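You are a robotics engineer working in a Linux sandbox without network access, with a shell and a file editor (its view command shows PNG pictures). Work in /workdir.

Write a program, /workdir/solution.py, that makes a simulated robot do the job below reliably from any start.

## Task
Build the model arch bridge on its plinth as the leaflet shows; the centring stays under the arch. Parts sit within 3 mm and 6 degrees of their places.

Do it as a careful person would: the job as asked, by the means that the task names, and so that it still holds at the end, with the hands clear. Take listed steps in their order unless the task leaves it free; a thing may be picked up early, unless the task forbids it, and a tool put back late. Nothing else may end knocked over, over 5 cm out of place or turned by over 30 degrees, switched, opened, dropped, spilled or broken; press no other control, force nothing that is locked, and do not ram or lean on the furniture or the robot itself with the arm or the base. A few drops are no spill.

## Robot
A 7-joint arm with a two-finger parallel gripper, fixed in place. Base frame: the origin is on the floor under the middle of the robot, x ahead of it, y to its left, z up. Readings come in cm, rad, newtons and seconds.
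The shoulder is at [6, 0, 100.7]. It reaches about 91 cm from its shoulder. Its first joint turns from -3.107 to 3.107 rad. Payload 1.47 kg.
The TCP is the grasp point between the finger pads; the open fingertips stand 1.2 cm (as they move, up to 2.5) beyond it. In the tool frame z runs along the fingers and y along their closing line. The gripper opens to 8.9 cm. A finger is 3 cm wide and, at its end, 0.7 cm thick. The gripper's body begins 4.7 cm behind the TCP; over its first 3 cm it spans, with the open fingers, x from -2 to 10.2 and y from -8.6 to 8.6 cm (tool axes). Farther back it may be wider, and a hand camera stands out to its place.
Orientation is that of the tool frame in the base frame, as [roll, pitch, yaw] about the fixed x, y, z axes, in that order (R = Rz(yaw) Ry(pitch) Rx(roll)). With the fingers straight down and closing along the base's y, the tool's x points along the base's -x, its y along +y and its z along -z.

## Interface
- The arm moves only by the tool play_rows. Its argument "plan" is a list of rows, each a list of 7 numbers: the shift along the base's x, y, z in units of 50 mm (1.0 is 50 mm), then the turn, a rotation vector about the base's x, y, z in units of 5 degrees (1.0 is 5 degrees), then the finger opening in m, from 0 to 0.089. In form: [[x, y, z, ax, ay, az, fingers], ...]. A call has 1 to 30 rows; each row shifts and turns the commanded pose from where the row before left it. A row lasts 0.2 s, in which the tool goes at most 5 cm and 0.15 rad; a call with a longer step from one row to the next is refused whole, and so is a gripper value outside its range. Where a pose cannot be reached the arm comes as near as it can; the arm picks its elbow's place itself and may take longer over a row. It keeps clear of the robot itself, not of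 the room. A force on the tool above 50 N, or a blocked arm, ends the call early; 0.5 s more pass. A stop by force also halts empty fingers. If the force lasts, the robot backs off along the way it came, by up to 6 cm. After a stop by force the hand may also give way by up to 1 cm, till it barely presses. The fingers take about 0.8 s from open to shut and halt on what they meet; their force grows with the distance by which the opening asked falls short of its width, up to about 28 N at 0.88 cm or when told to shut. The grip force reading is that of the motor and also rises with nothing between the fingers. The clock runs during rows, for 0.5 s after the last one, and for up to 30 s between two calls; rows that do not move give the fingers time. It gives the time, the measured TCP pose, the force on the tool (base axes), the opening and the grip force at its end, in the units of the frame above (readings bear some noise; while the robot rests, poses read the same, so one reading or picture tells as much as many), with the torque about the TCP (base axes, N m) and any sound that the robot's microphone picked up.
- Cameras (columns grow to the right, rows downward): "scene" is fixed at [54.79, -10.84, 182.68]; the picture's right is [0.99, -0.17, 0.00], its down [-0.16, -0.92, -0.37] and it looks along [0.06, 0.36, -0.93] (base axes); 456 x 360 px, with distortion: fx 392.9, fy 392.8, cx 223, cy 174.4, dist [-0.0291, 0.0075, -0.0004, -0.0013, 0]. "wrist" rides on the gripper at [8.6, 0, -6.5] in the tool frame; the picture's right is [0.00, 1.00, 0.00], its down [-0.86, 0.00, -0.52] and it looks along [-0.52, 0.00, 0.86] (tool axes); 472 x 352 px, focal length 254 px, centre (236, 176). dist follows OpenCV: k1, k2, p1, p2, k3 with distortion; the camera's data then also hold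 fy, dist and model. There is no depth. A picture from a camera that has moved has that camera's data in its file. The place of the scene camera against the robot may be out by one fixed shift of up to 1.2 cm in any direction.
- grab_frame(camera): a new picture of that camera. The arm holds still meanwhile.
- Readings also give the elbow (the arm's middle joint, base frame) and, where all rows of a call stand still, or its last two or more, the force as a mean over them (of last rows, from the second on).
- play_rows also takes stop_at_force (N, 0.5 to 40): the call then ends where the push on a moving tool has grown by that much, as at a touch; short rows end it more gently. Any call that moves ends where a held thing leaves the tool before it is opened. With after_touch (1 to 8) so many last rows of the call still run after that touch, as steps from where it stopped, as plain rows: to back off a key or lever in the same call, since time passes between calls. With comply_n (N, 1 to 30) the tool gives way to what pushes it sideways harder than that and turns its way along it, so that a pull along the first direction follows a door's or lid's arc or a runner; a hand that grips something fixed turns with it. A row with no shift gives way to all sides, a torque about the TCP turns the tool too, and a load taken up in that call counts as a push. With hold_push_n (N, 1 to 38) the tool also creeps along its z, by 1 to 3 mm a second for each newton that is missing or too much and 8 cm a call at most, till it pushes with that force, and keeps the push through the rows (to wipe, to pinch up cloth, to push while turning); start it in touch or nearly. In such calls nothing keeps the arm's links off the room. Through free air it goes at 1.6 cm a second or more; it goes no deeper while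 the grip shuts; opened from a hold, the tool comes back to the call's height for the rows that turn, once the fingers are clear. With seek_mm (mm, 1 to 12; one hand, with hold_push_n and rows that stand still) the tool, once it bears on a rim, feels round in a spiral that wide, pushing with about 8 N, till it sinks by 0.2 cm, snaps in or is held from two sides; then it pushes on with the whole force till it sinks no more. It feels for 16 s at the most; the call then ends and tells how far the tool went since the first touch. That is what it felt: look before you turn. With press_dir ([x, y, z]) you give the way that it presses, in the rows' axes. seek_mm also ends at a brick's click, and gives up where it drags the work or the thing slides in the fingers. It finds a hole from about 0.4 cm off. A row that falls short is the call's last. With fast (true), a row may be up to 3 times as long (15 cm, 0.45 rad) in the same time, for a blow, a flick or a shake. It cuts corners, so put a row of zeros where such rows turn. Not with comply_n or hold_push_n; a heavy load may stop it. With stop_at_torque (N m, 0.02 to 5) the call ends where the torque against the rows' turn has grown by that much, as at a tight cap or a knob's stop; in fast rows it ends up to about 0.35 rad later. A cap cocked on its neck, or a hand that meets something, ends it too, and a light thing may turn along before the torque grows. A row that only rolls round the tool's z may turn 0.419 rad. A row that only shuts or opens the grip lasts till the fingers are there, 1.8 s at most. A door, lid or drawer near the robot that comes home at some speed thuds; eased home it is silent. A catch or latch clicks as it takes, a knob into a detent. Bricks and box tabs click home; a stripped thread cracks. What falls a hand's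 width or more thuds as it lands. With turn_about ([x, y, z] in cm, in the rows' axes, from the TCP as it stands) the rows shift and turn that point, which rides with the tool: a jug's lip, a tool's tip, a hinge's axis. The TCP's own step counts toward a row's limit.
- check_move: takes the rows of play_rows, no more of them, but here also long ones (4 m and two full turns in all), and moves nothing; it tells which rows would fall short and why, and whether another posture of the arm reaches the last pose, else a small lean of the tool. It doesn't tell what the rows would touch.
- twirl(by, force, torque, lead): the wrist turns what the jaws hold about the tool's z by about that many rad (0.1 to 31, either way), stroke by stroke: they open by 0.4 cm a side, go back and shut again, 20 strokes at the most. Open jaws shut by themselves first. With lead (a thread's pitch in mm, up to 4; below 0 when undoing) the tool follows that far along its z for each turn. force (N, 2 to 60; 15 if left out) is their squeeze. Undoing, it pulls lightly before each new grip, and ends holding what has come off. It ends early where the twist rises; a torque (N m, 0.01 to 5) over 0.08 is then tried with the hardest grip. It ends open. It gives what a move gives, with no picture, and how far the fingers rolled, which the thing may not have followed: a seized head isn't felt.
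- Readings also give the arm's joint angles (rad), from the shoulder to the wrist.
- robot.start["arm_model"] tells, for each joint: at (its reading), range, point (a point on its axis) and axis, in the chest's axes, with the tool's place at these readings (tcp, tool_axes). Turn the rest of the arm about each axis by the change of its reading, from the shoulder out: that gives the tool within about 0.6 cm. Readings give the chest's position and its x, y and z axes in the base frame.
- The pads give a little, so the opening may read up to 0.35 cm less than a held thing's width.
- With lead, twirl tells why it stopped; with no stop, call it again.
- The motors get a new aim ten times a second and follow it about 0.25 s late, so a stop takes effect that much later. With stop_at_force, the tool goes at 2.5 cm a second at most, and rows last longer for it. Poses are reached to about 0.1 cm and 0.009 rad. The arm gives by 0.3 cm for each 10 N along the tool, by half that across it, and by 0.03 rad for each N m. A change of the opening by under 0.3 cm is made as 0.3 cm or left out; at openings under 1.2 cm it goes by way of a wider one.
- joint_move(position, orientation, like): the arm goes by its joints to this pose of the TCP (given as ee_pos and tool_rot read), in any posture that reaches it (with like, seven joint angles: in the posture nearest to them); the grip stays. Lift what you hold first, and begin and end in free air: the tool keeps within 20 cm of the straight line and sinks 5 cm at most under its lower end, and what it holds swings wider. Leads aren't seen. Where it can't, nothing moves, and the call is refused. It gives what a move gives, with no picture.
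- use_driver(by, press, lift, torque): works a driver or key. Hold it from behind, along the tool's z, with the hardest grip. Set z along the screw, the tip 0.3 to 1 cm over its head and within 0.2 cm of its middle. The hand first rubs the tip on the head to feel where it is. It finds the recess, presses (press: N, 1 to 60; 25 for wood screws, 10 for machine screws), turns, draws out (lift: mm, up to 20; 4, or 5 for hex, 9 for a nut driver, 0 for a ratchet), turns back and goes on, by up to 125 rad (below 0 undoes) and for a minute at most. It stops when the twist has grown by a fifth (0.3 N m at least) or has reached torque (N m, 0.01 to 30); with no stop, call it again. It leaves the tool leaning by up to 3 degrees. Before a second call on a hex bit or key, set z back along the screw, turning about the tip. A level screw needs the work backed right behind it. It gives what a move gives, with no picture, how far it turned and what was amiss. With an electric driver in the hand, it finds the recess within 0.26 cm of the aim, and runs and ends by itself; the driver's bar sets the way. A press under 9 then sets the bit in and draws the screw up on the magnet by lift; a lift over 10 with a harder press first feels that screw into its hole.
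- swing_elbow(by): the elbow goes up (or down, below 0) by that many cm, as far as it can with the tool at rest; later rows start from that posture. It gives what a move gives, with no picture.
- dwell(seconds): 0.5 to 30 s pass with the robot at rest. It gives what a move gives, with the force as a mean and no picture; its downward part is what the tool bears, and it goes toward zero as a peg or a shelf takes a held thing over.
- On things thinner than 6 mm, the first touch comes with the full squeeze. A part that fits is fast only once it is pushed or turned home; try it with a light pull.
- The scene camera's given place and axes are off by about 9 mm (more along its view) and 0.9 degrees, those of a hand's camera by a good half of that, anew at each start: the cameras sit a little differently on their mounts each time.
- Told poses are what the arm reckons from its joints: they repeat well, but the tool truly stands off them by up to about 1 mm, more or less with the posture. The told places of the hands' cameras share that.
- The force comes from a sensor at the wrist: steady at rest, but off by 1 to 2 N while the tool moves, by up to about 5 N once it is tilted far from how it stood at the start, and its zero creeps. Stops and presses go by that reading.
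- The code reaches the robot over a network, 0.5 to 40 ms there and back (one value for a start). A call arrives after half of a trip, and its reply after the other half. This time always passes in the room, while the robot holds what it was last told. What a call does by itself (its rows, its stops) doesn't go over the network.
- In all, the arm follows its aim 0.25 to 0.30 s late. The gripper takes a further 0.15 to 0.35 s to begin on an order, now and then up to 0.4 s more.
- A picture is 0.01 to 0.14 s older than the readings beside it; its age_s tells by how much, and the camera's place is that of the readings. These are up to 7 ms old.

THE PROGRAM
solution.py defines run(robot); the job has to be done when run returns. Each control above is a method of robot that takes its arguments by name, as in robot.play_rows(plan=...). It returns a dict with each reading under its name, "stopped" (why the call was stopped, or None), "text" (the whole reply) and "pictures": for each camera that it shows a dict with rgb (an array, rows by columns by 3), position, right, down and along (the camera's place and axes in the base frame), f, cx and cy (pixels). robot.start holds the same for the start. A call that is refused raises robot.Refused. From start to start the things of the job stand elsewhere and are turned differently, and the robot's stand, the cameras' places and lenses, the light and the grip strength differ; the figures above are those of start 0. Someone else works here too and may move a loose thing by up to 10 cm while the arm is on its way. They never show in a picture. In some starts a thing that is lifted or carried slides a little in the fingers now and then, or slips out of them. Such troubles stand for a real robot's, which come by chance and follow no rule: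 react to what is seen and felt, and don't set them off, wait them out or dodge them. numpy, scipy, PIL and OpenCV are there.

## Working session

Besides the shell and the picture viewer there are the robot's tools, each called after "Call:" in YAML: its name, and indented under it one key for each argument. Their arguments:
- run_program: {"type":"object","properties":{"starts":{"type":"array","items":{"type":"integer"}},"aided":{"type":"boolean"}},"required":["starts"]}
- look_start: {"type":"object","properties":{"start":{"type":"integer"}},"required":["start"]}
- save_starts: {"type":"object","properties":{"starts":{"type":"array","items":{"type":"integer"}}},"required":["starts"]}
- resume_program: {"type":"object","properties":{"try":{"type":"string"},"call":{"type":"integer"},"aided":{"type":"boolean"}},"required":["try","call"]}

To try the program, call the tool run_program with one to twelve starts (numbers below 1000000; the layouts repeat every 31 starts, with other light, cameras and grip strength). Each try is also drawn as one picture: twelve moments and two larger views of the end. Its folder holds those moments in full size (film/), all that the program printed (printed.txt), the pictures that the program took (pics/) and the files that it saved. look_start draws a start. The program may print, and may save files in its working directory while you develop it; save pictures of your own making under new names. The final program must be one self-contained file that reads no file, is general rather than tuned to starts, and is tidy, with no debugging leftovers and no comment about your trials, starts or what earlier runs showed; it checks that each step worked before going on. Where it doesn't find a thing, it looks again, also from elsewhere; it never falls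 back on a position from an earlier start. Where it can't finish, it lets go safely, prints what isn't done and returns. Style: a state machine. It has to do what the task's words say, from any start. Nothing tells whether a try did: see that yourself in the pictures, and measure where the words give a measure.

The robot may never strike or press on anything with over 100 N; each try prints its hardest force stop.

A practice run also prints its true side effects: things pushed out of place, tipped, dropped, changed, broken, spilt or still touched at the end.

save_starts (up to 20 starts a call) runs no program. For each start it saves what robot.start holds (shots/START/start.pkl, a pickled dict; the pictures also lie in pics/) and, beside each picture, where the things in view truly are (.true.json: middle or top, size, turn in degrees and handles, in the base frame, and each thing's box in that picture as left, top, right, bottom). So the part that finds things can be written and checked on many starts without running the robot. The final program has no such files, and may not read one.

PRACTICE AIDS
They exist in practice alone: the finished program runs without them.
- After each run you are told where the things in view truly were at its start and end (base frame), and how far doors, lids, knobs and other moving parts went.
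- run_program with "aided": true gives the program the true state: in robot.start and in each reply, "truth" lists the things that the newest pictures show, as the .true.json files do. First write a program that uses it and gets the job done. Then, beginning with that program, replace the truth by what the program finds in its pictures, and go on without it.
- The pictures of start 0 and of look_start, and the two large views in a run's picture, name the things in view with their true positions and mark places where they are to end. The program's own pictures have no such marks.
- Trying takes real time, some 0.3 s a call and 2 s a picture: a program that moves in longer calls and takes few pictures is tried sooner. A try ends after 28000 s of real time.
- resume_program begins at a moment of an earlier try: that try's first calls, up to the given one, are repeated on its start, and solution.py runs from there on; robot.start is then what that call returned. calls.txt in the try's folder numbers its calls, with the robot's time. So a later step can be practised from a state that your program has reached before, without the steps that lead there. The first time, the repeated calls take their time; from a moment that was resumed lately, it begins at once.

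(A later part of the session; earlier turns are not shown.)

```bash
cd /workdir && cat src/a_head.py src/b_kin.py src/c_shape.py src/d_kit.py
```

```text
"""Builds the model arch bridge on its plinth.

Lengths are in cm and angles in rad; a pose is a 4 x 4 matrix.  The "site" frame lies on the board under
the middle of the plinth, with x along the bridge, y towards the leaflet and z up.
"""
import functools

import cv2
import numpy as np
from scipy.linalg import block_diag
from scipy.optimize import linear_sum_assignment
from scipy.spatial import ConvexHull
from scipy.spatial.transform import Rotation

DEG = np.pi / 180
X, Y, Z = np.eye(3)


# ---------------------------------------------------------------- poses

def turn(vector):
    """Rotation matrix of a rotation vector (or of a stack of them)."""
    return Rotation.from_rotvec(vector).as_matrix()


def turn_vector(matrix):
    return Rotation.from_matrix(matrix).as_rotvec()


def pose(place=(0, 0, 0), rotation=np.eye(3)):
    out = np.eye(4)
    out[:3, :3], out[:3, 3] = rotation, place
    return out


def inverse(p):
    return pose(-p[:3, :3].T @ p[:3, 3], p[:3, :3].T)


def apply(p, points):
    return np.asarray(points) @ p[:3, :3].T + p[:3, 3]


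def shifted(p, shift):
    """The pose (or each of a stack) shifted in the base frame."""
    out = np.array(p)
    out[..., :3, 3] += shift
    return out


def nudged(p, step):
    """The pose shifted by step[:3] and turned about its own origin by step[3:]."""
    return pose(p[:3, 3] + step[:3], turn(step[3:]) @ p[:3, :3])


def difference(a, b):
    """The step that nudges pose a to pose b."""
    return np.r_[b[:3, 3] - a[:3, 3], turn_vector(b[:3, :3] @ a[:3, :3].T)]


def norm(v):
    return np.sqrt(np.sum(np.square(v), axis=-1))


def unit(v):
    return v / np.maximum(norm(v), 1e-12)[..., None]


def wrapped(angle):
    return (angle + np.pi) % (2 * np.pi) - np.pi


def within(value, bounds):
    return (value > bounds[0]) & (value < bounds[1])


def poses(places, rotations):
    """A stack of poses."""
    out = np.tile(np.eye(4), (len(rotations), 1, 1))
    out[:, :3, :3], out[:, :3, 3] = rotations, places
    return out


def hand_turn(yaw, tilt=0.0):
    """Tool axes with the camera on the side `yaw`; a positive tilt swings the fingers towards that side."""
    return turn(Z * yaw) @ turn(-Y * tilt) @ np.diag([1.0, -1.0, -1.0])


# ---------------------------------------------------------------- the arm's kinematics

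def about_y(angle):
    c, s, out = np.cos(angle), np.sin(angle), np.zeros(np.shape(angle) + (3, 3))
    out[..., 0, 0], out[..., 0, 2], out[..., 1, 1], out[..., 2, 0], out[..., 2, 2] = c, s, 1, -s, c
    return out


def about_z(angle):
    c, s, out = np.cos(angle), np.sin(angle), np.zeros(np.shape(angle) + (3, 3))
    out[..., 0, 0], out[..., 0, 1], out[..., 1, 0], out[..., 1, 1], out[..., 2, 2] = c, -s, s, c, 1
    return out


class Kinematics:
    """Closed-form kinematics of the arm, whose joints turn about z, y, z, y, z, y, z when it stands upright."""

    def __init__(self, start):
        model = start["arm_model"]
        points = np.vstack([model["point"], model["tcp"]])
        axes = unit(np.array(model["axis"], float))
        for i, angle in enumerate(model["at"]):
            back = turn(-axes[i] * angle)
            points[i + 1:] = (points[i + 1:] - points[i]) @ back.T + points[i]
            axes[i + 1:] = axes[i + 1:] @ back.T
        points[:, 1] = 0
        self.shoulder = np.array(start["chest position"]) + points[1]
        self.upper, self.fore, self.hand = points[3] - points[1], points[5] - points[3], points[7] - points[5]
        self.low, self.high = np.array(model["range"]).T

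    def forward(self, q):
        """Tool poses, elbows and wrists for a stack of joint angles."""
        q = np.atleast_2d(q).T
        upper = about_z(q[0]) @ about_y(q[1]) @ about_z(q[2])
        fore = upper @ about_y(q[3])
        hand = fore @ about_z(q[4]) @ about_y(q[5])
        elbow = self.shoulder + upper @ self.upper
        wrist = elbow + fore @ self.fore
        tool = np.tile(np.eye(4), (q.shape[1], 1, 1))
        tool[:, :3, :3], tool[:, :3, 3] = hand @ about_z(q[6] + np.pi), wrist + hand @ self.hand
        return tool, elbow, wrist

    def postures(self, tools, steps=96):
        """All postures for a stack of tool poses: the index of the pose, the joint angles and their strain."""
        last = np.linspace(self.low[6] + 0.06, self.high[6] - 0.06, steps)
        hand = tools[:, None, :3, :3] @ about_z(-last - np.pi)
        reach = tools[:, None, :3, 3] - hand @ self.hand - self.shoulder
        a, b = norm(self.upper), norm(self.fore)
        which, k = np.nonzero((norm(reach) < a + b - 0.03) & (norm(reach) > 22))
        hand, reach, last = hand[which, k], reach[which, k], last[k]
        straight = np.arctan2(self.upper[0], self.upper[2]) - np.arctan2(self.fore[0], self.fore[2])
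        bend = straight + np.arccos((norm(reach) ** 2 - a * a - b * b) / (2 * a * b))
        line = unit(self.upper + about_y(bend) @ self.fore)
        across = np.cross(Y, line)
        roll_axis = about_y(bend)[:, :, 2]
        u = unit(reach)
        e1 = unit(np.cross(np.cross(Z, u), u))
        e2 = np.cross(u, e1)
        pitch_axis = hand[:, :, 1]
        c1, c2 = np.sum(e1 * pitch_axis, 1), np.sum(e2 * pitch_axis, 1)
        ratio = -np.sum(roll_axis * line, 1) * np.sum(u * pitch_axis, 1) / (
            np.sum(roll_axis * across, 1) * np.hypot(c1, c2) + 1e-12)
        ok = np.tile(np.flatnonzero(np.abs(ratio) < 1), 2)
        swivel = wrapped(np.arctan2(c2, c1)[ok] + np.repeat([1, -1], len(ok) // 2) * np.arccos(ratio[ok]))
        ok, swivel = ok[np.abs(swivel) < 1.75], swivel[np.abs(swivel) < 1.75]
        down = np.cos(swivel)[:, None] * e1[ok] + np.sin(swivel)[:, None] * e2[ok]
        own = np.stack([across[ok], np.broadcast_to(Y, (len(ok), 3)), line[ok]], 1)
        upper = np.stack([down, np.cross(u[ok], down), u[ok]], 2) @ own
        wrist = (upper @ about_y(bend[ok])).transpose(0, 2, 1) @ hand[ok]
        q = np.stack([np.arctan2(upper[:, 1, 2], upper[:, 0, 2]), np.arccos(np.clip(upper[:, 2, 2], -1, 1)),
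                      np.arctan2(upper[:, 2, 1], -upper[:, 2, 0]), bend[ok],
                      np.arctan2(-wrist[:, 0, 1], wrist[:, 1, 1]), np.arctan2(-wrist[:, 2, 0], wrist[:, 2, 2]),
                      last[ok]], 1)
        mirrored = q * [1, -1, 1, 1, 1, 1, 1] + [np.pi, 0, np.pi, 0, 0, 0, 0]
        mirrored[:, [0, 2]] = wrapped(mirrored[:, [0, 2]])
        q, which, swivel = np.vstack([q, mirrored]), np.tile(which[ok], 2), np.tile(swivel, 2)
        room = np.minimum(q - self.low, self.high - q)
        strain = (0.6 * swivel ** 2 + 0.12 * q[:, 4] ** 2 + 0.1 * q[:, 2] ** 2
                  + 6 * np.sum(np.maximum(0.5 - room, 0) ** 2, 1) + 6 * np.maximum(straight + 0.6 - q[:, 3], 0) ** 2)
        ok = room.min(1) > 0.05
        return which[ok], q[ok], strain[ok]

    def best(self, tools, near=None, pull=0.08):
        """For each tool pose the least strained posture (close to `near`, if given); strain is inf if none."""
        tools = np.reshape(tools, (-1, 4, 4))
        angles, strains = np.zeros((len(tools), 7)), np.full(len(tools), np.inf)
        for first in range(0, len(tools), 500):
            which, q, strain = self.postures(tools[first:first + 500], 96 if len(tools) > 20 else 600)
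            rank = strain if near is None else strain + pull * np.sum((q - near) ** 2, 1)
            order = np.argsort(-rank)
            angles[first + which[order]], strains[first + which[order]] = q[order], strain[order]
        return angles, strains


# ---------------------------------------------------------------- shapes

class Solid:
    """A convex body: its corners, and its faces as outward normals with offsets."""

    def __init__(self, corners):
        self.corners = np.array(corners, float)
        hull = ConvexHull(self.corners)
        faces = np.unique(hull.equations.round(6), axis=0)
        self.normals, self.offsets, self.volume = faces[:, :3], faces[:, 3], hull.volume
        self.middle = self.corners.mean(0)
        self.radius = norm(self.corners - self.middle).max()

    def distance(self, points):
        """How far the points lie outside (never overrated); below zero inside."""
        return np.max(points @ self.normals.T + self.offsets, axis=-1)

    def hides(self, eye, points, margin=0.0):
        """Whether the body, grown by the margin, lies between the eye and each point."""
        outside = self.normals @ eye + self.offsets - margin
        rate = (points - eye) @ self.normals.T
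        rate = np.where(np.abs(rate) < 1e-9, 1e-9, rate)
        cut = -outside / rate
        return np.max(np.where(rate < 0, cut, 0), axis=-1) < np.min(np.where(rate > 0, cut, 1), axis=-1)


def box(xs, ys, zs):
    return Solid([(x, y, z) for x in xs for y in ys for z in zs])


def slab(outline, half):
    """The convex outline in the x-z plane, drawn out to y = +-half."""
    return Solid([(x, y, z) for x, z in outline for y in (-half, half)])


def slab_edges(outline, half):
    """Edges (start, end, face normal, face normal, face width, face width) of an anticlockwise outline drawn out."""
    points = np.array([(x, 0.0, z) for x, z in outline])
    sides = np.roll(points, -1, 0) - points
    normals, lengths = unit(np.cross(Y, sides)), norm(sides)
    edges = []
    for i, point in enumerate(points):
        for side in (-Y, Y):
            edges.append((point + half * side, point + sides[i] + half * side, normals[i], side, 2 * half, 3.0))
        edges.append((point - half * Y, point + half * Y, normals[i - 1], normals[i], lengths[i - 1], lengths[i]))
    return edges


def box_edges(xs, ys, zs):
    middle = Y * np.mean(ys)
    outline = [(xs[0], zs[0]), (xs[1], zs[0]), (xs[1], zs[1]), (xs[0], zs[1])]
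    edges = slab_edges(outline, (ys[1] - ys[0]) / 2)
    sizes = np.array([xs[1] - xs[0], ys[1] - ys[0], zs[1] - zs[0]])
    return [(a + middle, b + middle, m, n, np.abs(n) @ sizes, np.abs(m) @ sizes) for a, b, m, n, _, _ in edges]


def drawn_edges(points, normal=Z, width=9.0):
    """The closed border of a patch that lies flat on a face."""
    points = np.array(points, float)
    return [(a, b, normal, normal, width, width) for a, b in zip(points, np.roll(points, -1, 0))]


def ring(x, z, radius, count=10):
    return [(x + radius * np.cos(a), radius * np.sin(a), z) for a in np.arange(count) * 2 * np.pi / count]


class Shape:
    """The room that a thing takes (convex solids) and its looks: its edges and the range of log(red / green)."""

    def __init__(self, name, solids, edges, redness=(-9, 9)):
        self.name, self.solids, self.redness = name, solids, redness
        self.starts, self.ends, self.normal_a, self.normal_b, self.width_a, self.width_b = (
            np.array(column, float) for column in zip(*edges))
        self.corners = np.vstack([s.corners for s in solids])
        self.middle = (self.corners.min(0) + self.corners.max(0)) / 2
        self.radius = norm(self.corners - self.middle).max()
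        self.weights = np.minimum(5 / norm(self.ends - self.starts), 1)
        self.core = np.vstack([0.45 * s.middle + 0.55 * s.corners for s in solids if s.radius > 1.5])
        self.volume = sum(s.volume for s in solids)
        self.balance = sum(s.volume * s.middle for s in solids) / self.volume
        self._samples = {}

    def distance(self, points):
        return np.min([solid.distance(points) for solid in self.solids], axis=0)

    def resting_turns(self, tipping=0.0):
        """A rotation for each face on which the shape lies firm, even on a top that slopes by `tipping`."""
        hull, turns = Solid(self.corners), []
        around = np.arange(8) * 45 * DEG
        downs = np.c_[np.tan(tipping) * np.cos(around), np.tan(tipping) * np.sin(around), -np.ones(8)]
        for normal, offset in zip(hull.normals, hull.offsets):
            rotation = Rotation.align_vectors([-Z], [normal])[0].as_matrix()
            if hull.distance(self.balance - (normal @ self.balance + offset) * downs @ rotation).max() < 1e-4:
                turns.append(rotation)
        return np.array(turns)

    def samples(self, spacing):
        """Points along the edges, their directions, and the edge that each lies on."""
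        spacing = 0.1 * 1.3 ** round(np.log(spacing / 0.1) / np.log(1.3))
        if spacing not in self._samples:
            counts = np.maximum(np.round(norm(self.ends - self.starts) / spacing).astype(int) - 1, 1)
            edge = np.repeat(np.arange(len(counts)), counts)
            part = np.concatenate([np.arange(1, n + 1) / (n + 1) for n in counts])[:, None]
            along = (self.ends - self.starts)[edge]
            self._samples[spacing] = self.starts[edge] + part * along, unit(along), edge
        return self._samples[spacing]


class Thing:
    """A shape at a pose in the base frame."""

    def __init__(self, shape, at):
        self.shape, self.at = shape, at

    @property
    def middle(self):
        return apply(self.at, self.shape.middle)

    def hides(self, eye, points, margin=0.0):
        back = inverse(self.at)
        eye, points = apply(back, eye), apply(back, points)
        hidden = np.zeros(points.shape[:-1], bool)
        ray = unit(points - eye)
        near = norm(np.cross(self.shape.middle - eye, ray)) < self.shape.radius + 2 * max(margin, 0)
        if near.any():
            hidden[near] = np.any([solid.hides(eye, points[near], margin) for solid in self.shape.solids], axis=0)
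        return hidden

    def distance(self, points):
        return self.shape.distance(apply(inverse(self.at), points))


# ---------------------------------------------------------------- the kit

HALF = 2.2                    # half the width of every part
WEDGE = 24 * DEG              # the angle that one stone spans
INNER, OUTER, KEY_OUTER = 7.5, 10.3, 10.8
FLOOR = 1.2                   # the floor of the plinth's pocket, over the board
RAIL = 1.7                    # the top of the rails round that pocket
ARCH_CENTRE = -1.0            # over the pocket's floor
PIER_TOP, PEG_TOP, PEG_X = 9.8, 10.6, 11.5
PIER_X = 10.0                 # from the middle of the bridge to a pier's origin
DESK = -1.5                   # the desk's top, over the board
BOARD_X, BOARD_Y = (-34.0, 34.0), (-17.5, 11.5)
WATER_X, WATER_Y = 6.04, (2.41, 4.71)
PALE, WOODEN, RED = (-0.06, 0.36), (0.1, 0.52), (0.4, 1.3)


def on_arch(radius, angle):
    return radius * np.sin(angle), ARCH_CENTRE + radius * np.cos(angle)


def stone_shape(name, outer, redness):
    """The origin is the middle of the narrow face, on which the stone stands."""
    low, high = INNER * np.sin(WEDGE / 2), outer * np.sin(WEDGE / 2)
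    height = (outer - INNER) * np.cos(WEDGE / 2)
    outline = [(-low, 0), (low, 0), (high, height), (-high, height)]
    return Shape(name, [slab(outline, HALF)], slab_edges(outline, HALF), redness)


def pier_shape():
    """The origin is the middle of the foot; the seat for the arch faces -x."""
    nose, seat = (np.subtract(on_arch(r, 2.5 * WEDGE), (PIER_X, 0)) for r in (INNER, OUTER))
    inside, outside = seat[0] + 0.5, -nose[0]
    outline = [(nose[0], 0), (outside, 0), (outside, PIER_TOP), (inside, PIER_TOP), (inside, seat[1]), seat, nose]
    peg = PEG_X - PIER_X
    solids = [box((inside, outside), (-HALF, HALF), (0, PIER_TOP)),
              slab([outline[0], (inside + 1, 0), (inside + 1, seat[1]), seat, nose], HALF),
              box((peg - 0.3, peg + 0.3), (-0.3, 0.3), (PIER_TOP - 1, PEG_TOP))]
    return Shape("pier", solids, distinct(slab_edges(outline, HALF)), PALE)


def centring_shape():
    right = [(6.45, 0), (6.45, 2.78), on_arch(INNER, 1.5 * WEDGE), on_arch(INNER, 0.5 * WEDGE)]
    outline = right + [(-x, z) for x, z in right[::-1]]
    return Shape("centring", [slab(outline, HALF)], distinct(slab_edges(outline, HALF)), WOODEN)


def roadway_shape():
    ends, deck = (-13.5, 13.5), 0.7
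    boxes = [(ends, (-HALF, HALF), (0, deck)), (ends, (-HALF, -1.7), (deck, 1.9)), (ends, (1.7, HALF), (deck, 1.9))]
    edges = [edge for sizes in boxes for edge in box_edges(*sizes)]
    for x in (-PEG_X, PEG_X):
        edges += drawn_edges(ring(x, deck, 0.35, 8))
    return Shape("roadway", [box(*sizes) for sizes in boxes], edges, PALE)


def plinth_shape():
    def frame(x, ys, z):
        return [(-x, ys[0], z), (x, ys[0], z), (x, ys[1], z), (-x, ys[1], z)]

    edges = [e for e in box_edges((-15.46, 15.46), (-4.97, 4.97), (0, FLOOR)) if e[0][2] + e[1][2] == 0]
    edges += drawn_edges(frame(15.28, (-4.74, 4.74), RAIL))
    solids = [box((-15.4, 15.4), (-4.9, 4.9), (0, FLOOR))]
    for side in (-1, 1):
        edges += drawn_edges(frame(WATER_X, np.multiply(WATER_Y, side), RAIL))
        solids += [box((-15.2, 15.2), (2.28 * side, 4.7 * side), (0, RAIL)),
                   box((13.58 * side, 15.2 * side), (-4.7, 4.7), (0, RAIL))]
    return Shape("plinth", solids, edges)


def distinct(edges):
    """Without the shallow creases, which hardly show."""
    return [edge for edge in edges if np.dot(edge[2], edge[3]) < 0.8]


def plain(name, *solids):
    """A shape that is kept clear of, but not looked for."""
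    return Shape(name, list(solids), drawn_edges(solids[0].corners[:2]))


STONE, KEYSTONE = stone_shape("arch stone", OUTER, PALE), stone_shape("keystone", KEY_OUTER, RED)
PIER, CENTRING, ROADWAY, PLINTH = pier_shape(), centring_shape(), roadway_shape(), plinth_shape()
KIT = {ROADWAY: 1, PIER: 2, CENTRING: 1, KEYSTONE: 1, STONE: 4}
BOARD = plain("board", box(BOARD_X, BOARD_Y, (-9, 0)))
DESK_TOP = plain("desk", box((-150, 150), (-22, 90), (-9, DESK)))
DESK_THINGS = plain("things on the desk", box((-150, -49), (-22, 90), (DESK, 5)), box((51, 150), (-22, 90), (DESK, 3)),
                    box((-150, 150), (30, 90), (DESK, 8)), box((-150, 150), (38, 90), (DESK, 22)))
LEAFLET = plain("leaflet", Solid([(x, y, z) for x in (-21, 21) for y, z in ((12.0, DESK), (32, DESK), (20.6, 25.2),
                                                                           (22, 25.2))]))

UNSEEN = plain("room where parts may stand", box((-48, 48), (-22, 26), (DESK, 11)))
UNSURE = plain("room where anything may stand", box((-70, 70), (-25, 90), (DESK, 17)),
               box((-28, 28), (6, 90), (DESK, 32)))


class Slot:
    """A part's place in the site frame, the leaflet's step that fills it, and the height to line up at."""

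    def __init__(self, name, shape, step, at, hover):
        self.name, self.shape, self.step, self.hover = name, shape, step, hover
        self.ways = [at] if shape is PIER else [at, at @ pose(rotation=about_z(np.pi))]

    def nearest(self, site, at):
        """Of the ways round that the part fits, the pose nearest to `at`."""
        return min((site @ way for way in self.ways), key=lambda way: norm(difference(at, way)[3:]))

    def miss(self, site, thing):
        """How far the thing's middle lies from the place (cm), and how far it is turned (rad)."""
        way = self.nearest(site, thing.at)
        return norm(apply(way, self.shape.middle) - thing.middle), norm(difference(thing.at, way)[3:])


def in_arch(wedges):
    x, z = on_arch(INNER * np.cos(WEDGE / 2), wedges * WEDGE)
    return pose((x, 0, FLOOR + z), about_y(wedges * WEDGE))


SLOTS = [Slot("left pier", PIER, 1, pose((-PIER_X, 0, FLOOR), about_z(np.pi)), 2.0),
         Slot("right pier", PIER, 1, pose((PIER_X, 0, FLOOR)), 2.0),
         Slot("centring", CENTRING, 2, pose((0, 0, FLOOR)), 5.5),
         Slot("left lower stone", STONE, 3, in_arch(-2), 5.0),
         Slot("right lower stone", STONE, 3, in_arch(2), 5.0),
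         Slot("left upper stone", STONE, 4, in_arch(-1), 3.5),
         Slot("right upper stone", STONE, 4, in_arch(1), 3.5),
         Slot("keystone", KEYSTONE, 5, in_arch(0), 4.0),
         Slot("roadway", ROADWAY, 6, pose((0, 0, FLOOR + PIER_TOP)), 2.5)]
```

```bash
cd /workdir && cat src/e_see.py
```

```text
# ---------------------------------------------------------------- measuring in the hand camera's pictures

CAMERA = pose((8.63, 0, -6.49), np.array([[0, 1, 0], [-0.8556, 0, -0.5177], [-0.5177, 0, 0.8556]]).T)
HUE_FIRST = np.float32([[0.5, 0.5, 0.5], [1.8, -1.8, 0], [0.7, 0.7, -1.4]]).T


def fingertip(opening):
    """How far the fingertips stand beyond the TCP; they swing on links."""
    return np.sqrt(5.5 ** 2 - (opening / 2 - 0.9) ** 2) - 3.0


@functools.lru_cache(maxsize=64)
def finger_solids(opening):
    tip, solids = fingertip(opening), []
    for side in (-1, 1):
        for x, (near, far), (back, front) in ((1.5, (0, 0.7), (4.5, 0)), (1.0, (0.5, 1.1), (4.5, 0.5)),
                                              (1.7, (0.3, 2.2), (6.5, 3.9)), (1.1, (0.5, 4.4), (9.5, 5.6))):
            solids.append(box((-x, x), (side * (opening / 2 + near), side * (opening / 2 + far)),
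                              (tip - back, tip - front)))
    return solids


class Mount:
    """How the hand camera truly sits, as a correction to its told pose, and how well that is known."""

    def __init__(self):
        self.correction = np.eye(4)
        self.certainty = np.diag(1 / np.repeat([0.5, 0.015], 3) ** 2)


class View:
    """One picture of the hand camera."""

    def __init__(self, picture, opening, mount):
        axes = np.array([picture["right"], picture["down"], picture["along"]], float).T
        self.told, self.mount = pose(picture["position"], turn(turn_vector(axes))), mount
        self.tool = self.told @ inverse(CAMERA)
        self.slack = np.zeros(6)
        self.focal, self.centre = picture["f"], np.array([picture["cx"] - 0.5, picture["cy"] - 0.5])
        self.colour = cv2.GaussianBlur(np.asarray(picture["rgb"], np.float32), (0, 0), 0.7)
        self.size = np.array(self.colour.shape[1::-1])
        self.slope_x, self.slope_y = cv2.Scharr(self.colour, -1, 1, 0) / 32, cv2.Scharr(self.colour, -1, 0, 1) / 32
        self.redness = np.log((self.colour[..., 0] + 8) / (self.colour[..., 1] + 8))
        self.fingers = Thing(plain("fingers", *finger_solids(opening)), self.tool)

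    def edge_distances(self):
        """How far each pixel lies from an edge of each of eight directions, and lastly from any strong edge."""
        gx, gy = self.slope_x @ HUE_FIRST, self.slope_y @ HUE_FIRST
        xx, xy, yy = (cv2.GaussianBlur(np.sum(a * b, 2), (0, 0), 0.8) for a, b in ((gx, gx), (gx, gy), (gy, gy)))
        angle, strength = np.arctan2(2 * xy, xx - yy) / 2, np.sqrt(np.hypot(xx - yy, 2 * xy))
        slopes = [(20 * strength * part).astype(np.int16) for part in (np.cos(angle), np.sin(angle))]
        maps = np.full((8,) + angle.shape, 99, np.float32)
        for least, handicap in ((3, 2.0), (7, 0.0)):
            edges = cv2.Canny(*slopes, 20 * least, 30 * least, L2gradient=True) > 0
            for k in range(8):
                along = edges & (np.abs(np.cos(angle - k * np.pi / 8)) < 0.3)
                maps[k] = np.minimum(maps[k], cv2.distanceTransform(np.uint8(~along), cv2.DIST_L2, 3) + handicap)
        return np.concatenate([maps, [cv2.distanceTransform(np.uint8(~edges), cv2.DIST_L2, 3)]])

    def uncovered(self, things):
        """A mask of the pixels that neither the fingers nor the things cover."""
        mask = np.zeros(self.redness.shape, np.uint8)
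        mask[3:-3, 3:-3] = 1
        for thing in [self.fingers] + list(things):
            for solid in thing.shape.solids:
                outline = cv2.convexHull(self.project(apply(thing.at, solid.corners))[0].round().astype(np.int32))
                cv2.fillConvexPoly(mask, outline, 0)
        return cv2.erode(mask, np.ones((5, 5), np.uint8))

    @property
    def camera(self):
        return nudged(self.told @ self.mount.correction, self.slack)

    @property
    def hand(self):
        """The tool's pose as the things in the picture place it."""
        return self.camera @ inverse(CAMERA @ self.mount.correction)

    def project(self, points):
        """Pixels and depths."""
        local = apply(inverse(self.camera), points)
        return local[..., :2] / np.maximum(local[..., 2:], 0.5) * self.focal + self.centre, local[..., 2]

    def shows(self, points, others=()):
        """Whether the points lie in the picture, hidden neither by the fingers nor by the other things."""
        pixels, depths = self.project(points)
        eye = self.camera[:3, 3]
        shown = (depths > 3) & np.all((pixels > 4) & (pixels < self.size - 5), axis=-1)
        for other, margin in [(self.fingers, 0.15)] + [(other, 0.05) for other in others]:
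            shown[shown] = ~other.hides(eye, points[shown], margin)
        return shown

    @staticmethod
    def read(image, pixels):
        flat = pixels.reshape(len(pixels), -1, 2).astype(np.float32)
        values = cv2.remap(image, flat, None, cv2.INTER_CUBIC, borderMode=cv2.BORDER_REPLICATE)
        return values.reshape(pixels.shape[:-1] + image.shape[2:])


class Marks:
    """Points on the edges of a thing that one view should show, each matched with the nearest edge that it does."""

    def __init__(self, thing, view, others, reach):
        shape, eye = thing.shape, view.camera[:3, 3]
        scale = view.focal / norm(thing.middle - eye)
        local, along, edge = shape.samples(5 / scale)
        points = apply(thing.at, local)
        towards = unit(apply(inverse(thing.at), eye) - local)
        wide_a = np.sum(shape.normal_a[edge] * towards, 1) * shape.width_a[edge] * scale
        wide_b = np.sum(shape.normal_b[edge] * towards, 1) * shape.width_b[edge] * scale
        sliver = ((wide_a > 0) & (wide_a < 2.5)) | ((wide_b > 0) & (wide_b < 2.5))
        pixels = view.project(points)[0]
        tangents = view.project(points + 0.01 * along @ thing.at[:3, :3].T)[0] - pixels
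        keep = (np.maximum(wide_a, wide_b) > 0) & ~(sliver & (np.minimum(wide_a, wide_b) > 0))
        keep &= (norm(tangents) > 0.003 * scale) & ~thing.hides(eye, points, -0.03)
        keep[keep] = view.shows(points[keep], [other for other in others if other is not thing])
        self.thing, self.view, self.local, self.pixels = thing, view, local[keep], pixels[keep]
        self.shares = (np.where(np.minimum(wide_a, wide_b) <= 0, 1, 0.5) * shape.weights[edge])[keep]
        tangents = unit(tangents[keep])
        self.normals = tangents[:, ::-1] * [1, -1]
        self.offsets, self.contrast = self.search(tangents, reach) if keep.any() else (np.zeros(0), np.zeros(0))
        self.weights = np.clip((self.contrast - 1.5) / 8, 0, 1) * np.where(sliver[keep], 0.3, 1)

    def search(self, tangents, reach):
        """How far along its normal each point finds an edge of the right direction, and that edge's contrast."""
        step = 0.5 if reach < 5 else 1.0
        offsets = np.arange(-reach - step, reach + 1.5 * step, step)
        grid = (self.pixels[:, None, None] + offsets[:, None, None] * self.normals[:, None, None]
                + np.array([-2.0, 0, 2.0])[:, None] * tangents[:, None, None])
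        gx, gy = View.read(self.view.slope_x, grid).mean(2), View.read(self.view.slope_y, grid).mean(2)
        across = norm(gx * self.normals[:, None, :1] + gy * self.normals[:, None, 1:])
        along = norm(gx * tangents[:, None, :1] + gy * tangents[:, None, 1:])
        before, peak, after = across[:, :-2], across[:, 1:-1], across[:, 2:]
        contrast = np.maximum(peak - 1.5 * along[:, 1:-1], 0) * (peak >= before) * (peak > after)
        rows = np.arange(len(peak))
        best = np.argmax(np.minimum(contrast, 25) * np.exp(-0.7 * (offsets[1:-1] / reach) ** 2), 1)
        before, peak, after = before[rows, best], peak[rows, best], after[rows, best]
        fine = np.clip(0.5 * (before - after) / np.minimum(before - 2 * peak + after, -1e-6), -0.5, 0.5)
        return offsets[1:-1][best] + step * fine, contrast[rows, best]

    def linearised(self):
        """The misses in pixels, and how they grow as the thing or the camera is nudged."""
        camera, points = self.view.camera, apply(self.thing.at, self.local)
        pixels, depths = self.view.project(points)
        slant = np.sum(self.normals * (pixels - self.view.centre), 1)
        rate = np.c_[self.normals * self.view.focal, -slant] / depths[:, None] @ camera[:3, :3].T
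        misses = np.sum((pixels - self.pixels) * self.normals, 1) - self.offsets
        return (misses, np.c_[rate, np.cross(points - self.thing.at[:3, 3], rate)],
                -np.c_[rate, np.cross(points - camera[:3, 3], rate)])


EDGE_NOISE = 0.7              # pixels, allowing for neighbouring marks that err alike
ARM_NOISE = np.repeat([0.04, 0.0015], 3)
FIXED = (1e-5, 1e-6)


def fit(things, views, others=(), reaches=(5, 3, 2, 1.5), spread=(2.0, 0.5), axes=np.eye(3), slack=None,
        calibrate=False):
    """Moves the things till their edges lie on those in the views.

    `spread` is how far (cm, rad) each is expected to be from where it starts, along and about `axes`.  With
    `slack` the single views may be out by that much, and with `calibrate` the camera's mount is fitted too.
    """
    mount, count = views[0].mount, 6 * len(things)
    first, first_mount, first_slack = [t.at for t in things], mount.correction, [view.slack for view in views]
    scaled = block_diag(axes, axes) / np.repeat(spread, 6 // len(spread))
    prior = block_diag(*[scaled @ scaled.T] * len(things), mount.certainty if calibrate else 1e12 * np.eye(6),
                       *[1e12 * np.eye(6) if slack is None else np.diag(slack ** -2.0)] * len(views))
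    for reach in reaches:
        marks = [(i, k, Marks(thing, view, list(things) + list(others), reach))
                 for i, thing in enumerate(things) for k, view in enumerate(views)]
        for softness in (reach, reach / 2, max(reach / 4, 0.4)):
            drift = np.concatenate([difference(a, thing.at) for a, thing in zip(first, things)]
                                   + [difference(np.eye(4), inverse(first_mount) @ mount.correction)]
                                   + [view.slack - a for a, view in zip(first_slack, views)])
            matrix, pull = prior.copy(), -prior @ drift
            for i, k, m in marks:
                misses, by_thing, by_camera = m.linearised()
                by_mount = (by_camera.reshape(-1, 2, 3) @ m.view.camera[:3, :3]).reshape(-1, 6)
                rates = np.c_[by_thing, by_mount, by_camera]
                weights = m.weights / (1 + (misses / softness) ** 2) / EDGE_NOISE ** 2
                at = np.r_[6 * i:6 * i + 6, count:count + 6, count + 6 + 6 * k:count + 12 + 6 * k]
                matrix[np.ix_(at, at)] += rates.T @ (rates * weights[:, None])
                pull[at] -= rates.T @ (weights * misses)
            steps = np.linalg.solve(matrix, pull).reshape(-1, 6)
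            for thing, step in zip(things, steps):
                thing.at = nudged(thing.at, step)
            if calibrate:
                mount.correction = mount.correction @ nudged(np.eye(4), steps[len(things)])
            for view, step in zip(views, steps[len(things) + 1:]):
                view.slack = view.slack + step


def agreement(thing, views, others=()):
    """The share of the thing's edges and colour that the views bear out, and how many marks that rests on."""
    found = total = count = 0.0
    core, coloured = apply(thing.at, thing.shape.core), [1.0]
    for view in views:
        shown = core[view.shows(core, [other for other in others if other is not thing])]
        columns, rows = view.project(shown)[0].round().astype(int).T
        coloured.extend(within(view.redness[rows, columns], thing.shape.redness))
        marks = Marks(thing, view, others, 2.0)
        found += marks.shares @ (np.clip((marks.contrast - 1) / 2.5, 0, 1) * np.exp(-(marks.offsets / 1.2) ** 2))
        total, count = total + marks.shares.sum(), count + len(marks.shares)
    return found / max(total, 1.0) * min(np.mean(coloured) + 0.1, 1.0), count
```

```bash
cd /workdir && cat src/f_find.py src/f_parts.py src/g_room.py
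```

```text
# ---------------------------------------------------------------- finding the board

def board_template():
    """Points in the site frame, with the weight that green and that blue has at each."""
    rows = []
    for x in np.arange(-37.5, 38, 3):
        for y in np.arange(-20.5, 15, 2.9):
            on_board = BOARD_X[0] < x < BOARD_X[1] and BOARD_Y[0] < y < BOARD_Y[1]
            if abs(x) < 15 and abs(y) < 4.5:
                rows.append((x, y, RAIL, -1.5, 0))
            elif not (abs(x) < 17 and -16 < y < 6):
                rows.append((x, y, 0, 1 if on_board else -1, 0))
    for x in np.arange(-8.25, 9, 1.5):
        for y in (-5.8, -4.2, -3.0, -1.5, 1.5, 3.0, 4.2, 5.8):
            water = abs(x) < WATER_X and WATER_Y[0] < abs(y) < WATER_Y[1]
            rows.append((x, y, RAIL, 0, 3 if water else -1.5))
    return np.array(rows)


def guess_site(pictures, shoulder):
    """Where the green board with the blue river on its plinth fits the pictures best, and how well (0 to 1)."""
    template, random = board_template(), np.random.default_rng(0)
    cameras, seeds = [], []
    for picture in pictures:
        lens = np.array([[picture["f"], 0, picture["cx"]], [0, picture["f"], picture["cy"]], [0, 0, 1]])
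        image = cv2.undistort(np.asarray(picture["rgb"]), lens, np.array(picture.get("dist", np.zeros(5)), float))
        red, green, blue = np.log(cv2.GaussianBlur(image.astype(np.float32), (0, 0), 1) + 12).transpose(2, 0, 1)
        is_blue = np.clip((blue - red - 0.15) / 0.1, 0, 1) * np.clip((blue - green + 0.1) / 0.1, 0, 1)
        is_green = np.clip((green - red - 0.03) / 0.1, 0, 1) * np.clip((green - blue) / 0.05, 0, 1) * (1 - is_blue)
        maps = cv2.GaussianBlur(np.dstack([is_green, is_blue]), (0, 0), 1.5)
        maps[[0, -1]] = maps[:, [0, -1]] = 0
        matrix = lens @ np.array([picture["right"], picture["down"], picture["along"]])
        cameras.append((maps, matrix, np.asarray(picture["position"])))
        chance = (is_green + 10 * is_blue + 1e-6).ravel().astype(float)
        rows, columns = np.divmod(random.choice(len(chance), 6000, p=chance / chance.sum()), image.shape[1])
        rays = np.c_[columns, rows, np.ones(len(rows))] @ np.linalg.inv(matrix).T
        drop = shoulder[2] + random.uniform(-40, 0, len(rays)) - picture["position"][2]
        places = picture["position"] + rays * (drop / np.minimum(rays[:, 2], -1e-3))[:, None]
        away = np.arctan2(places[:, 1] - shoulder[1], places[:, 0] - shoulder[0])
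        seeds.append(np.c_[places, away - np.pi / 2 + random.uniform(-1.2, 1.2, len(rays))])
    guesses = np.vstack(seeds)
    guesses = guesses[norm(guesses[:, :3] - shoulder) < 110]
    if not len(guesses):
        return np.eye(4), 0.0
    for spread in 4 * 0.75 ** np.arange(14):
        points = template[:, :3] @ about_z(guesses[:, 3]).transpose(0, 2, 1) + guesses[:, None, :3]
        scores = np.zeros(len(guesses))
        for maps, matrix, eye in cameras:
            pixels = (points - eye) @ matrix.T
            at = np.clip(pixels[..., :2] / np.maximum(pixels[..., 2:], 1), 0, np.array(maps.shape[1::-1]) - 1)
            scores += np.sum(maps[at[..., 1].astype(int), at[..., 0].astype(int)] * template[:, 3:], axis=(1, 2))
        best = guesses[np.argsort(-scores)[:60]]
        parents = np.repeat(best, 30, 0)
        noise = random.normal(size=(len(parents), 5)) * spread
        guesses = np.vstack([best, parents + noise[:, :4] * [0.6, 0.6, 0.3, 0.025]
                             + noise[:, 4:] * np.c_[unit(parents[:, :3] - cameras[-1][2]), np.zeros(len(parents))]])
    full = np.maximum(template[:, 3:], 0).sum() * len(cameras)
    return pose(best[0, :3], about_z(best[0, 3])), scores.max() / full



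# ---------------------------------------------------------------- finding the parts

SURE = 0.64                   # the agreement from which a part counts as seen
LIKELY = 0.55                 # the same, at a place where it is expected


def same_place(a, b, tolerance=0.3):
    """Whether two things of one shape take up the same room."""
    ours, theirs = apply(a.at, a.shape.corners), apply(b.at, b.shape.corners)
    return norm(ours[:, None] - theirs).min(1).max() < tolerance


class Ground:
    """A map of the heights on which a part may lie, in the site frame."""
    CORNER, CELLS, STEP = np.array([-56.0, -26.0]), np.array([448, 240]), 0.25

    def __init__(self, site, things):
        grid = self.CORNER + self.STEP * (np.moveaxis(np.indices(self.CELLS), 0, -1) + 0.5)
        self.heights = np.full(self.CELLS, -99.0)
        for thing in things:
            at = inverse(site) @ thing.at
            for solid in thing.shape.solids:
                corners = apply(at, solid.corners)[:, :2]
                under = np.all(within(grid, (corners.min(0), corners.max(0))), axis=-1)
                normals = solid.normals @ at[:3, :3].T
                rise = np.where(np.abs(normals[:, 2]) < 1e-6, 1e-6, normals[:, 2])
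                cuts = -(grid[under] @ normals[:, :2].T + solid.offsets - normals @ at[:3, 3]) / rise
                top, bottom = cuts[:, rise > 0].min(1), cuts[:, rise < 0].max(1)
                self.heights[under] = np.maximum(self.heights[under], np.where(top > bottom, top, -99))
        self.heights = cv2.erode(self.heights, np.ones((3, 3), np.uint8))

    def height(self, points):
        cells = np.clip(((points[..., :2] - self.CORNER) / self.STEP).astype(int), 0, self.CELLS - 1)
        return self.heights[cells[..., 0], cells[..., 1]]

    def lay(self, shape, middles, rotations):
        """The poses at which the shape, with its middle over these places, comes to bear."""
        local = np.vstack([shape.corners, shape.samples(shape.radius / 2)[0]]) - shape.middle
        points = local @ rotations.transpose(0, 2, 1)
        points[..., :2] += middles[:, None, :2]
        places = np.c_[middles[:, :2], np.max(self.height(points) - points[..., 2], axis=1)]
        return poses(places - rotations @ shape.middle, rotations)


def likeness(shape, guesses, views, masks, blur):
    """For each guessed pose, how well edges (to within `blur` cm) and colour in the views bear it out."""
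    local, along, edge = shape.samples(0.5)
    shares = np.cumsum(shape.weights[edge])
    pick = np.searchsorted(shares, (np.arange(count := min(int(12 * shape.radius), 60)) + 0.5) / count * shares[-1])
    local, along, edge = np.float32(local[pick]), np.float32(along[pick]), edge[pick]
    points = np.vstack([local, np.float32(shape.core)])
    found, total, coloured, shown = np.zeros((4, len(guesses)))
    for view, mask in zip(views, masks):
        pixels, depths = view.project(guesses[:, :3, 3] + guesses[:, :3, :3] @ shape.middle)
        rows = np.flatnonzero((depths > shape.radius) & np.all(within(pixels, (0, view.size)), axis=1))
        seen = np.float32(inverse(view.camera) @ guesses[rows])
        x, y, z = ((seen[:, k, :3] @ points.T) + seen[:, k, 3:] for k in range(3))
        x, y = x / z, y / z
        at = (np.clip(y * view.focal + view.centre[1] + 0.5, 0, view.size[1] - 1).astype(np.int32) * view.size[0]
              + np.clip(x * view.focal + view.centre[0] + 0.5, 0, view.size[0] - 1).astype(np.int32))
        n, free = len(local), mask.ravel()[at]
        coloured[rows] += np.sum(free[:, n:] * within(view.redness.ravel()[at[:, n:]], shape.redness), 1)
        shown[rows] += free[:, n:].sum(1)
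        eyes = -np.einsum("nij,ni->nj", seen[:, :3, :3], seen[:, :3, 3])
        a, b = (eyes @ np.float32(m[edge].T) > np.sum(m[edge] * local, 1) for m in (shape.normal_a, shape.normal_b))
        weights = free[:, :n] * ((a | b) - np.float32(0.5) * (a & b))
        dx, dy, dz = (seen[:, k, :3] @ along.T for k in range(3))
        way = (np.arctan2(dy - y[:, :n] * dz, dx - x[:, :n] * dz) * (8 / np.pi) + 8.5).astype(np.int32) % 8
        gaps = view.edge_distances.ravel()[way * mask.size + at[:, :n]] * z[:, :n] / (view.focal * blur)
        found[rows] += np.sum(weights / (1 + gaps * gaps), 1)
        total[rows] += weights.sum(1)
    return found / (total + 0.25 * len(local)) * (coloured / (shown + 1)) ** 2


def leaders(scores, groups, each):
    """The indices of the best `each` of every group, the best first."""
    order = np.lexsort((-scores, groups))
    order = order[np.arange(len(order)) - np.searchsorted(groups[order], groups[order]) < each]
    return order[np.argsort(-scores[order])]


def guess_poses(shape, views, masks, site, ground, places, random):
    """Likely poses of the shape with its middle near the places, by a search that narrows round the best."""
    rests = shape.resting_turns()
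    rests = np.concatenate([rests, [np.eye(3)] * 3])

    def fresh(around, spread, count):
        leans = random.normal(size=(count, 3)) * random.choice([0, 0, 0.3], size=(count, 1))
        turns = turn(leans) @ about_z(random.uniform(0, 2 * np.pi, count)) @ random.choice(rests, count)
        return random.choice(around, count) + spread * random.normal(size=(count, 3)), turns

    middles, rotations = fresh(places, 0.3, int(np.clip(len(places) * 4 * shape.radius, 4000, 25000)))
    for step, kept in enumerate((400, 300, 250, 200, 150, 120, 100, 80, 60, 60)):
        blur = 0.45 * shape.radius ** 0.4 * 0.85 ** step
        guesses = site @ ground.lay(shape, middles, rotations)
        scores = np.concatenate([likeness(shape, guesses[k:k + 2000], views, masks, blur)
                                 for k in range(0, len(guesses), 2000)])
        facing = np.argmax(np.c_[rotations[:, 2], -rotations[:, 2]], 1)
        groups = np.c_[np.round(middles[:, :2] / 3), facing, np.abs(rotations[:, 0, :2]).argmax(1)] @ [1e4, 100, 2, 1]
        best, winners = leaders(scores, groups, 3)[:kept], guesses[leaders(scores, groups, 1)[:16]]
        parents = np.repeat(best, 8)
        noise = random.normal(size=(len(parents), 6)) * blur * random.uniform(0.2, 1, (len(parents), 1))
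        noise[:, 3:5] *= random.integers(2, size=(len(parents), 1))
        noise[:, 3:] *= 1.3 / shape.radius
        new_middles, new_rotations = fresh(middles[best[:kept // 4]], shape.radius / 6, 5000 if step < 3 else 1)
        middles = np.vstack([middles[best], middles[parents] + noise[:, :3], new_middles])
        rotations = np.vstack([rotations[best], turn(noise[:, 3:]) @ rotations[parents], new_rotations])
    return winners


def overlap(a, b):
    """How deep either thing's edges lie inside the other."""
    return -min(one.distance(apply(other.at, np.vstack([other.shape.samples(0.8)[0], other.shape.core]))).min()
                for one, other in ((a, b), (b, a)))


def find_parts(shape, count, views, site, fixtures, known, region, hints=(), seed=0):
    """Up to `count` things of that shape, other than the known ones, in the region (x, y) or at the hinted poses."""
    ground, masks = Ground(site, fixtures + known), [view.uncovered(known) for view in views]
    places = np.array([(x, y, 0.0) for x in np.arange(*region[0]) for y in np.arange(*region[1])])
    places[:, 2] = ground.height(places) + (0.5 if shape is ROADWAY else 1.3)
    votes = np.zeros((2, len(places)))
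    for view, mask in zip(views, masks):
        pixels, depths = view.project(apply(site, places))
        columns, rows = np.clip(pixels, 0, view.size - 1).astype(int).T
        near_edge = view.edge_distances[-1, rows, columns] * depths / view.focal < 2.4
        votes += mask[rows, columns] * [within(view.redness[rows, columns], shape.redness) & near_edge, depths > 0]
    off_leaflet = LEAFLET.solids[0].distance(places * [1, 1, 0]) > 1
    places = places[(votes[0] > 0.7 * votes[1]) & (votes[1] > 1) & off_leaflet]
    guesses = guess_poses(shape, views, masks, site, ground, places, np.random.default_rng(seed)) if len(places) else []
    rivals, found = [], []
    for guess, least in [(hint, LIKELY) for hint in hints] + [(guess, SURE) for guess in guesses]:
        thing = Thing(shape, guess)
        showing = [view for view in views if view.shows(apply(guess, shape.core), known).mean() > 0.4]
        if len(showing) > 1 and not any(same_place(thing, rival, 0.15) for _, rival in rivals):
            fit([thing], showing, known, reaches=(3, 2, 1.5), spread=(0.5, 0.2))
            score = agreement(thing, showing, known)[0]
            if score > least:
                rivals.append((score, thing))
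    log("rivals", shape.name, len(places), [round(r[0], 2) for r in sorted(rivals, key=lambda r: -r[0])][:8])
    for _, thing in sorted(rivals, key=lambda rival: -rival[0]):
        if len(found) < count and all(overlap(thing, other) < 0.4 for other in fixtures + known + found):
            found.append(thing)
    return found

# ---------------------------------------------------------------- keeping clear

OPEN = 8.9
BODY = [Solid([(x * a, y * b, z) for a, b, z in ((2.3, 5.0, -4.6), (3.7, 4.9, -15)) for x in (-1, 1) for y in (-1, 1)]),
        Solid([(x, y, z) for x, z in ((9.5, -6.3), (7.2, -7.5), (8.4, -9.8), (10.8, -8.6)) for y in (-1.3, 1.3)]),
        Solid([(x, y, z) for x, z in ((7.6, -8.3), (3.2, -11.0), (3.6, -12.3), (8.3, -9.4)) for y in (-0.6, 0.6)]),
        box((-5.7, -3.0), (-2, 2), (-11.7, -8.0)),
        box((-3.7, 3.7), (-5.0, 5.0), (-18, -15))]


def hand_solids(opening, held=None):
    """The hand's solids in the tool frame, each with the gap to keep; `held` is a Thing posed in that frame."""
    fingers = finger_solids(opening)
    solids = [(s, 0.0 if i % 4 < 3 else 0.2) for i, s in enumerate(fingers)] + [(s, 0.3) for s in BODY]
    if held is not None:
        solids += [(Solid(apply(held.at, s.corners)), 0.0) for s in held.shape.solids]
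    return solids


def clearance(tools, solids, obstacles, enough=3.0):
    """For each tool pose, the least room between the tool's solids and the obstacles, up to `enough`."""
    tools = np.reshape(tools, (-1, 4, 4))
    room = np.full(len(tools), enough)
    middles, radii = np.array([s.middle for s, _ in solids]), np.array([s.radius + gap for s, gap in solids])
    for thing in obstacles:
        local = inverse(thing.at) @ tools
        axes, places = local[:, :3, :3], local[:, :3, 3]
        centres = middles @ axes.transpose(0, 2, 1) + places[:, None]
        for fixed in thing.shape.solids:
            near = fixed.distance(centres) - radii < room[:, None]
            for k in np.flatnonzero(near.any(0)):
                (solid, gap), rows = solids[k], np.flatnonzero(near[:, k] & (room > -0.5))
                ours = solid.corners @ axes[rows].transpose(0, 2, 1) + places[rows, None]
                theirs = (fixed.corners - places[rows, None]) @ axes[rows]
                apart = np.maximum(((ours @ fixed.normals.T).min(1) + fixed.offsets).max(1),
                                   ((theirs @ solid.normals.T).min(1) + solid.offsets).max(1))
                room[rows] = np.minimum(room[rows], apart - gap)
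    return room


def arm_clearance(kinematics, postures, obstacles):
    """For each posture, the least room between the obstacles and the links from the elbow to the flange."""
    tools, elbows, wrists = kinematics.forward(postures)
    axis = [tools[:, :3, 3] - back * tools[:, :3, 2] for back in (20, 25)]
    centres = np.stack([elbows + part * (wrists - elbows) for part in (0, 0.3, 0.55, 0.8, 1)] + axis, 1)
    radii = np.array([7.5, 7.5, 7.5, 7.5, 7.0, 4.6, 5.0])
    return np.min([(thing.distance(centres) - radii).min(1) for thing in obstacles], axis=0, initial=99.0)
```

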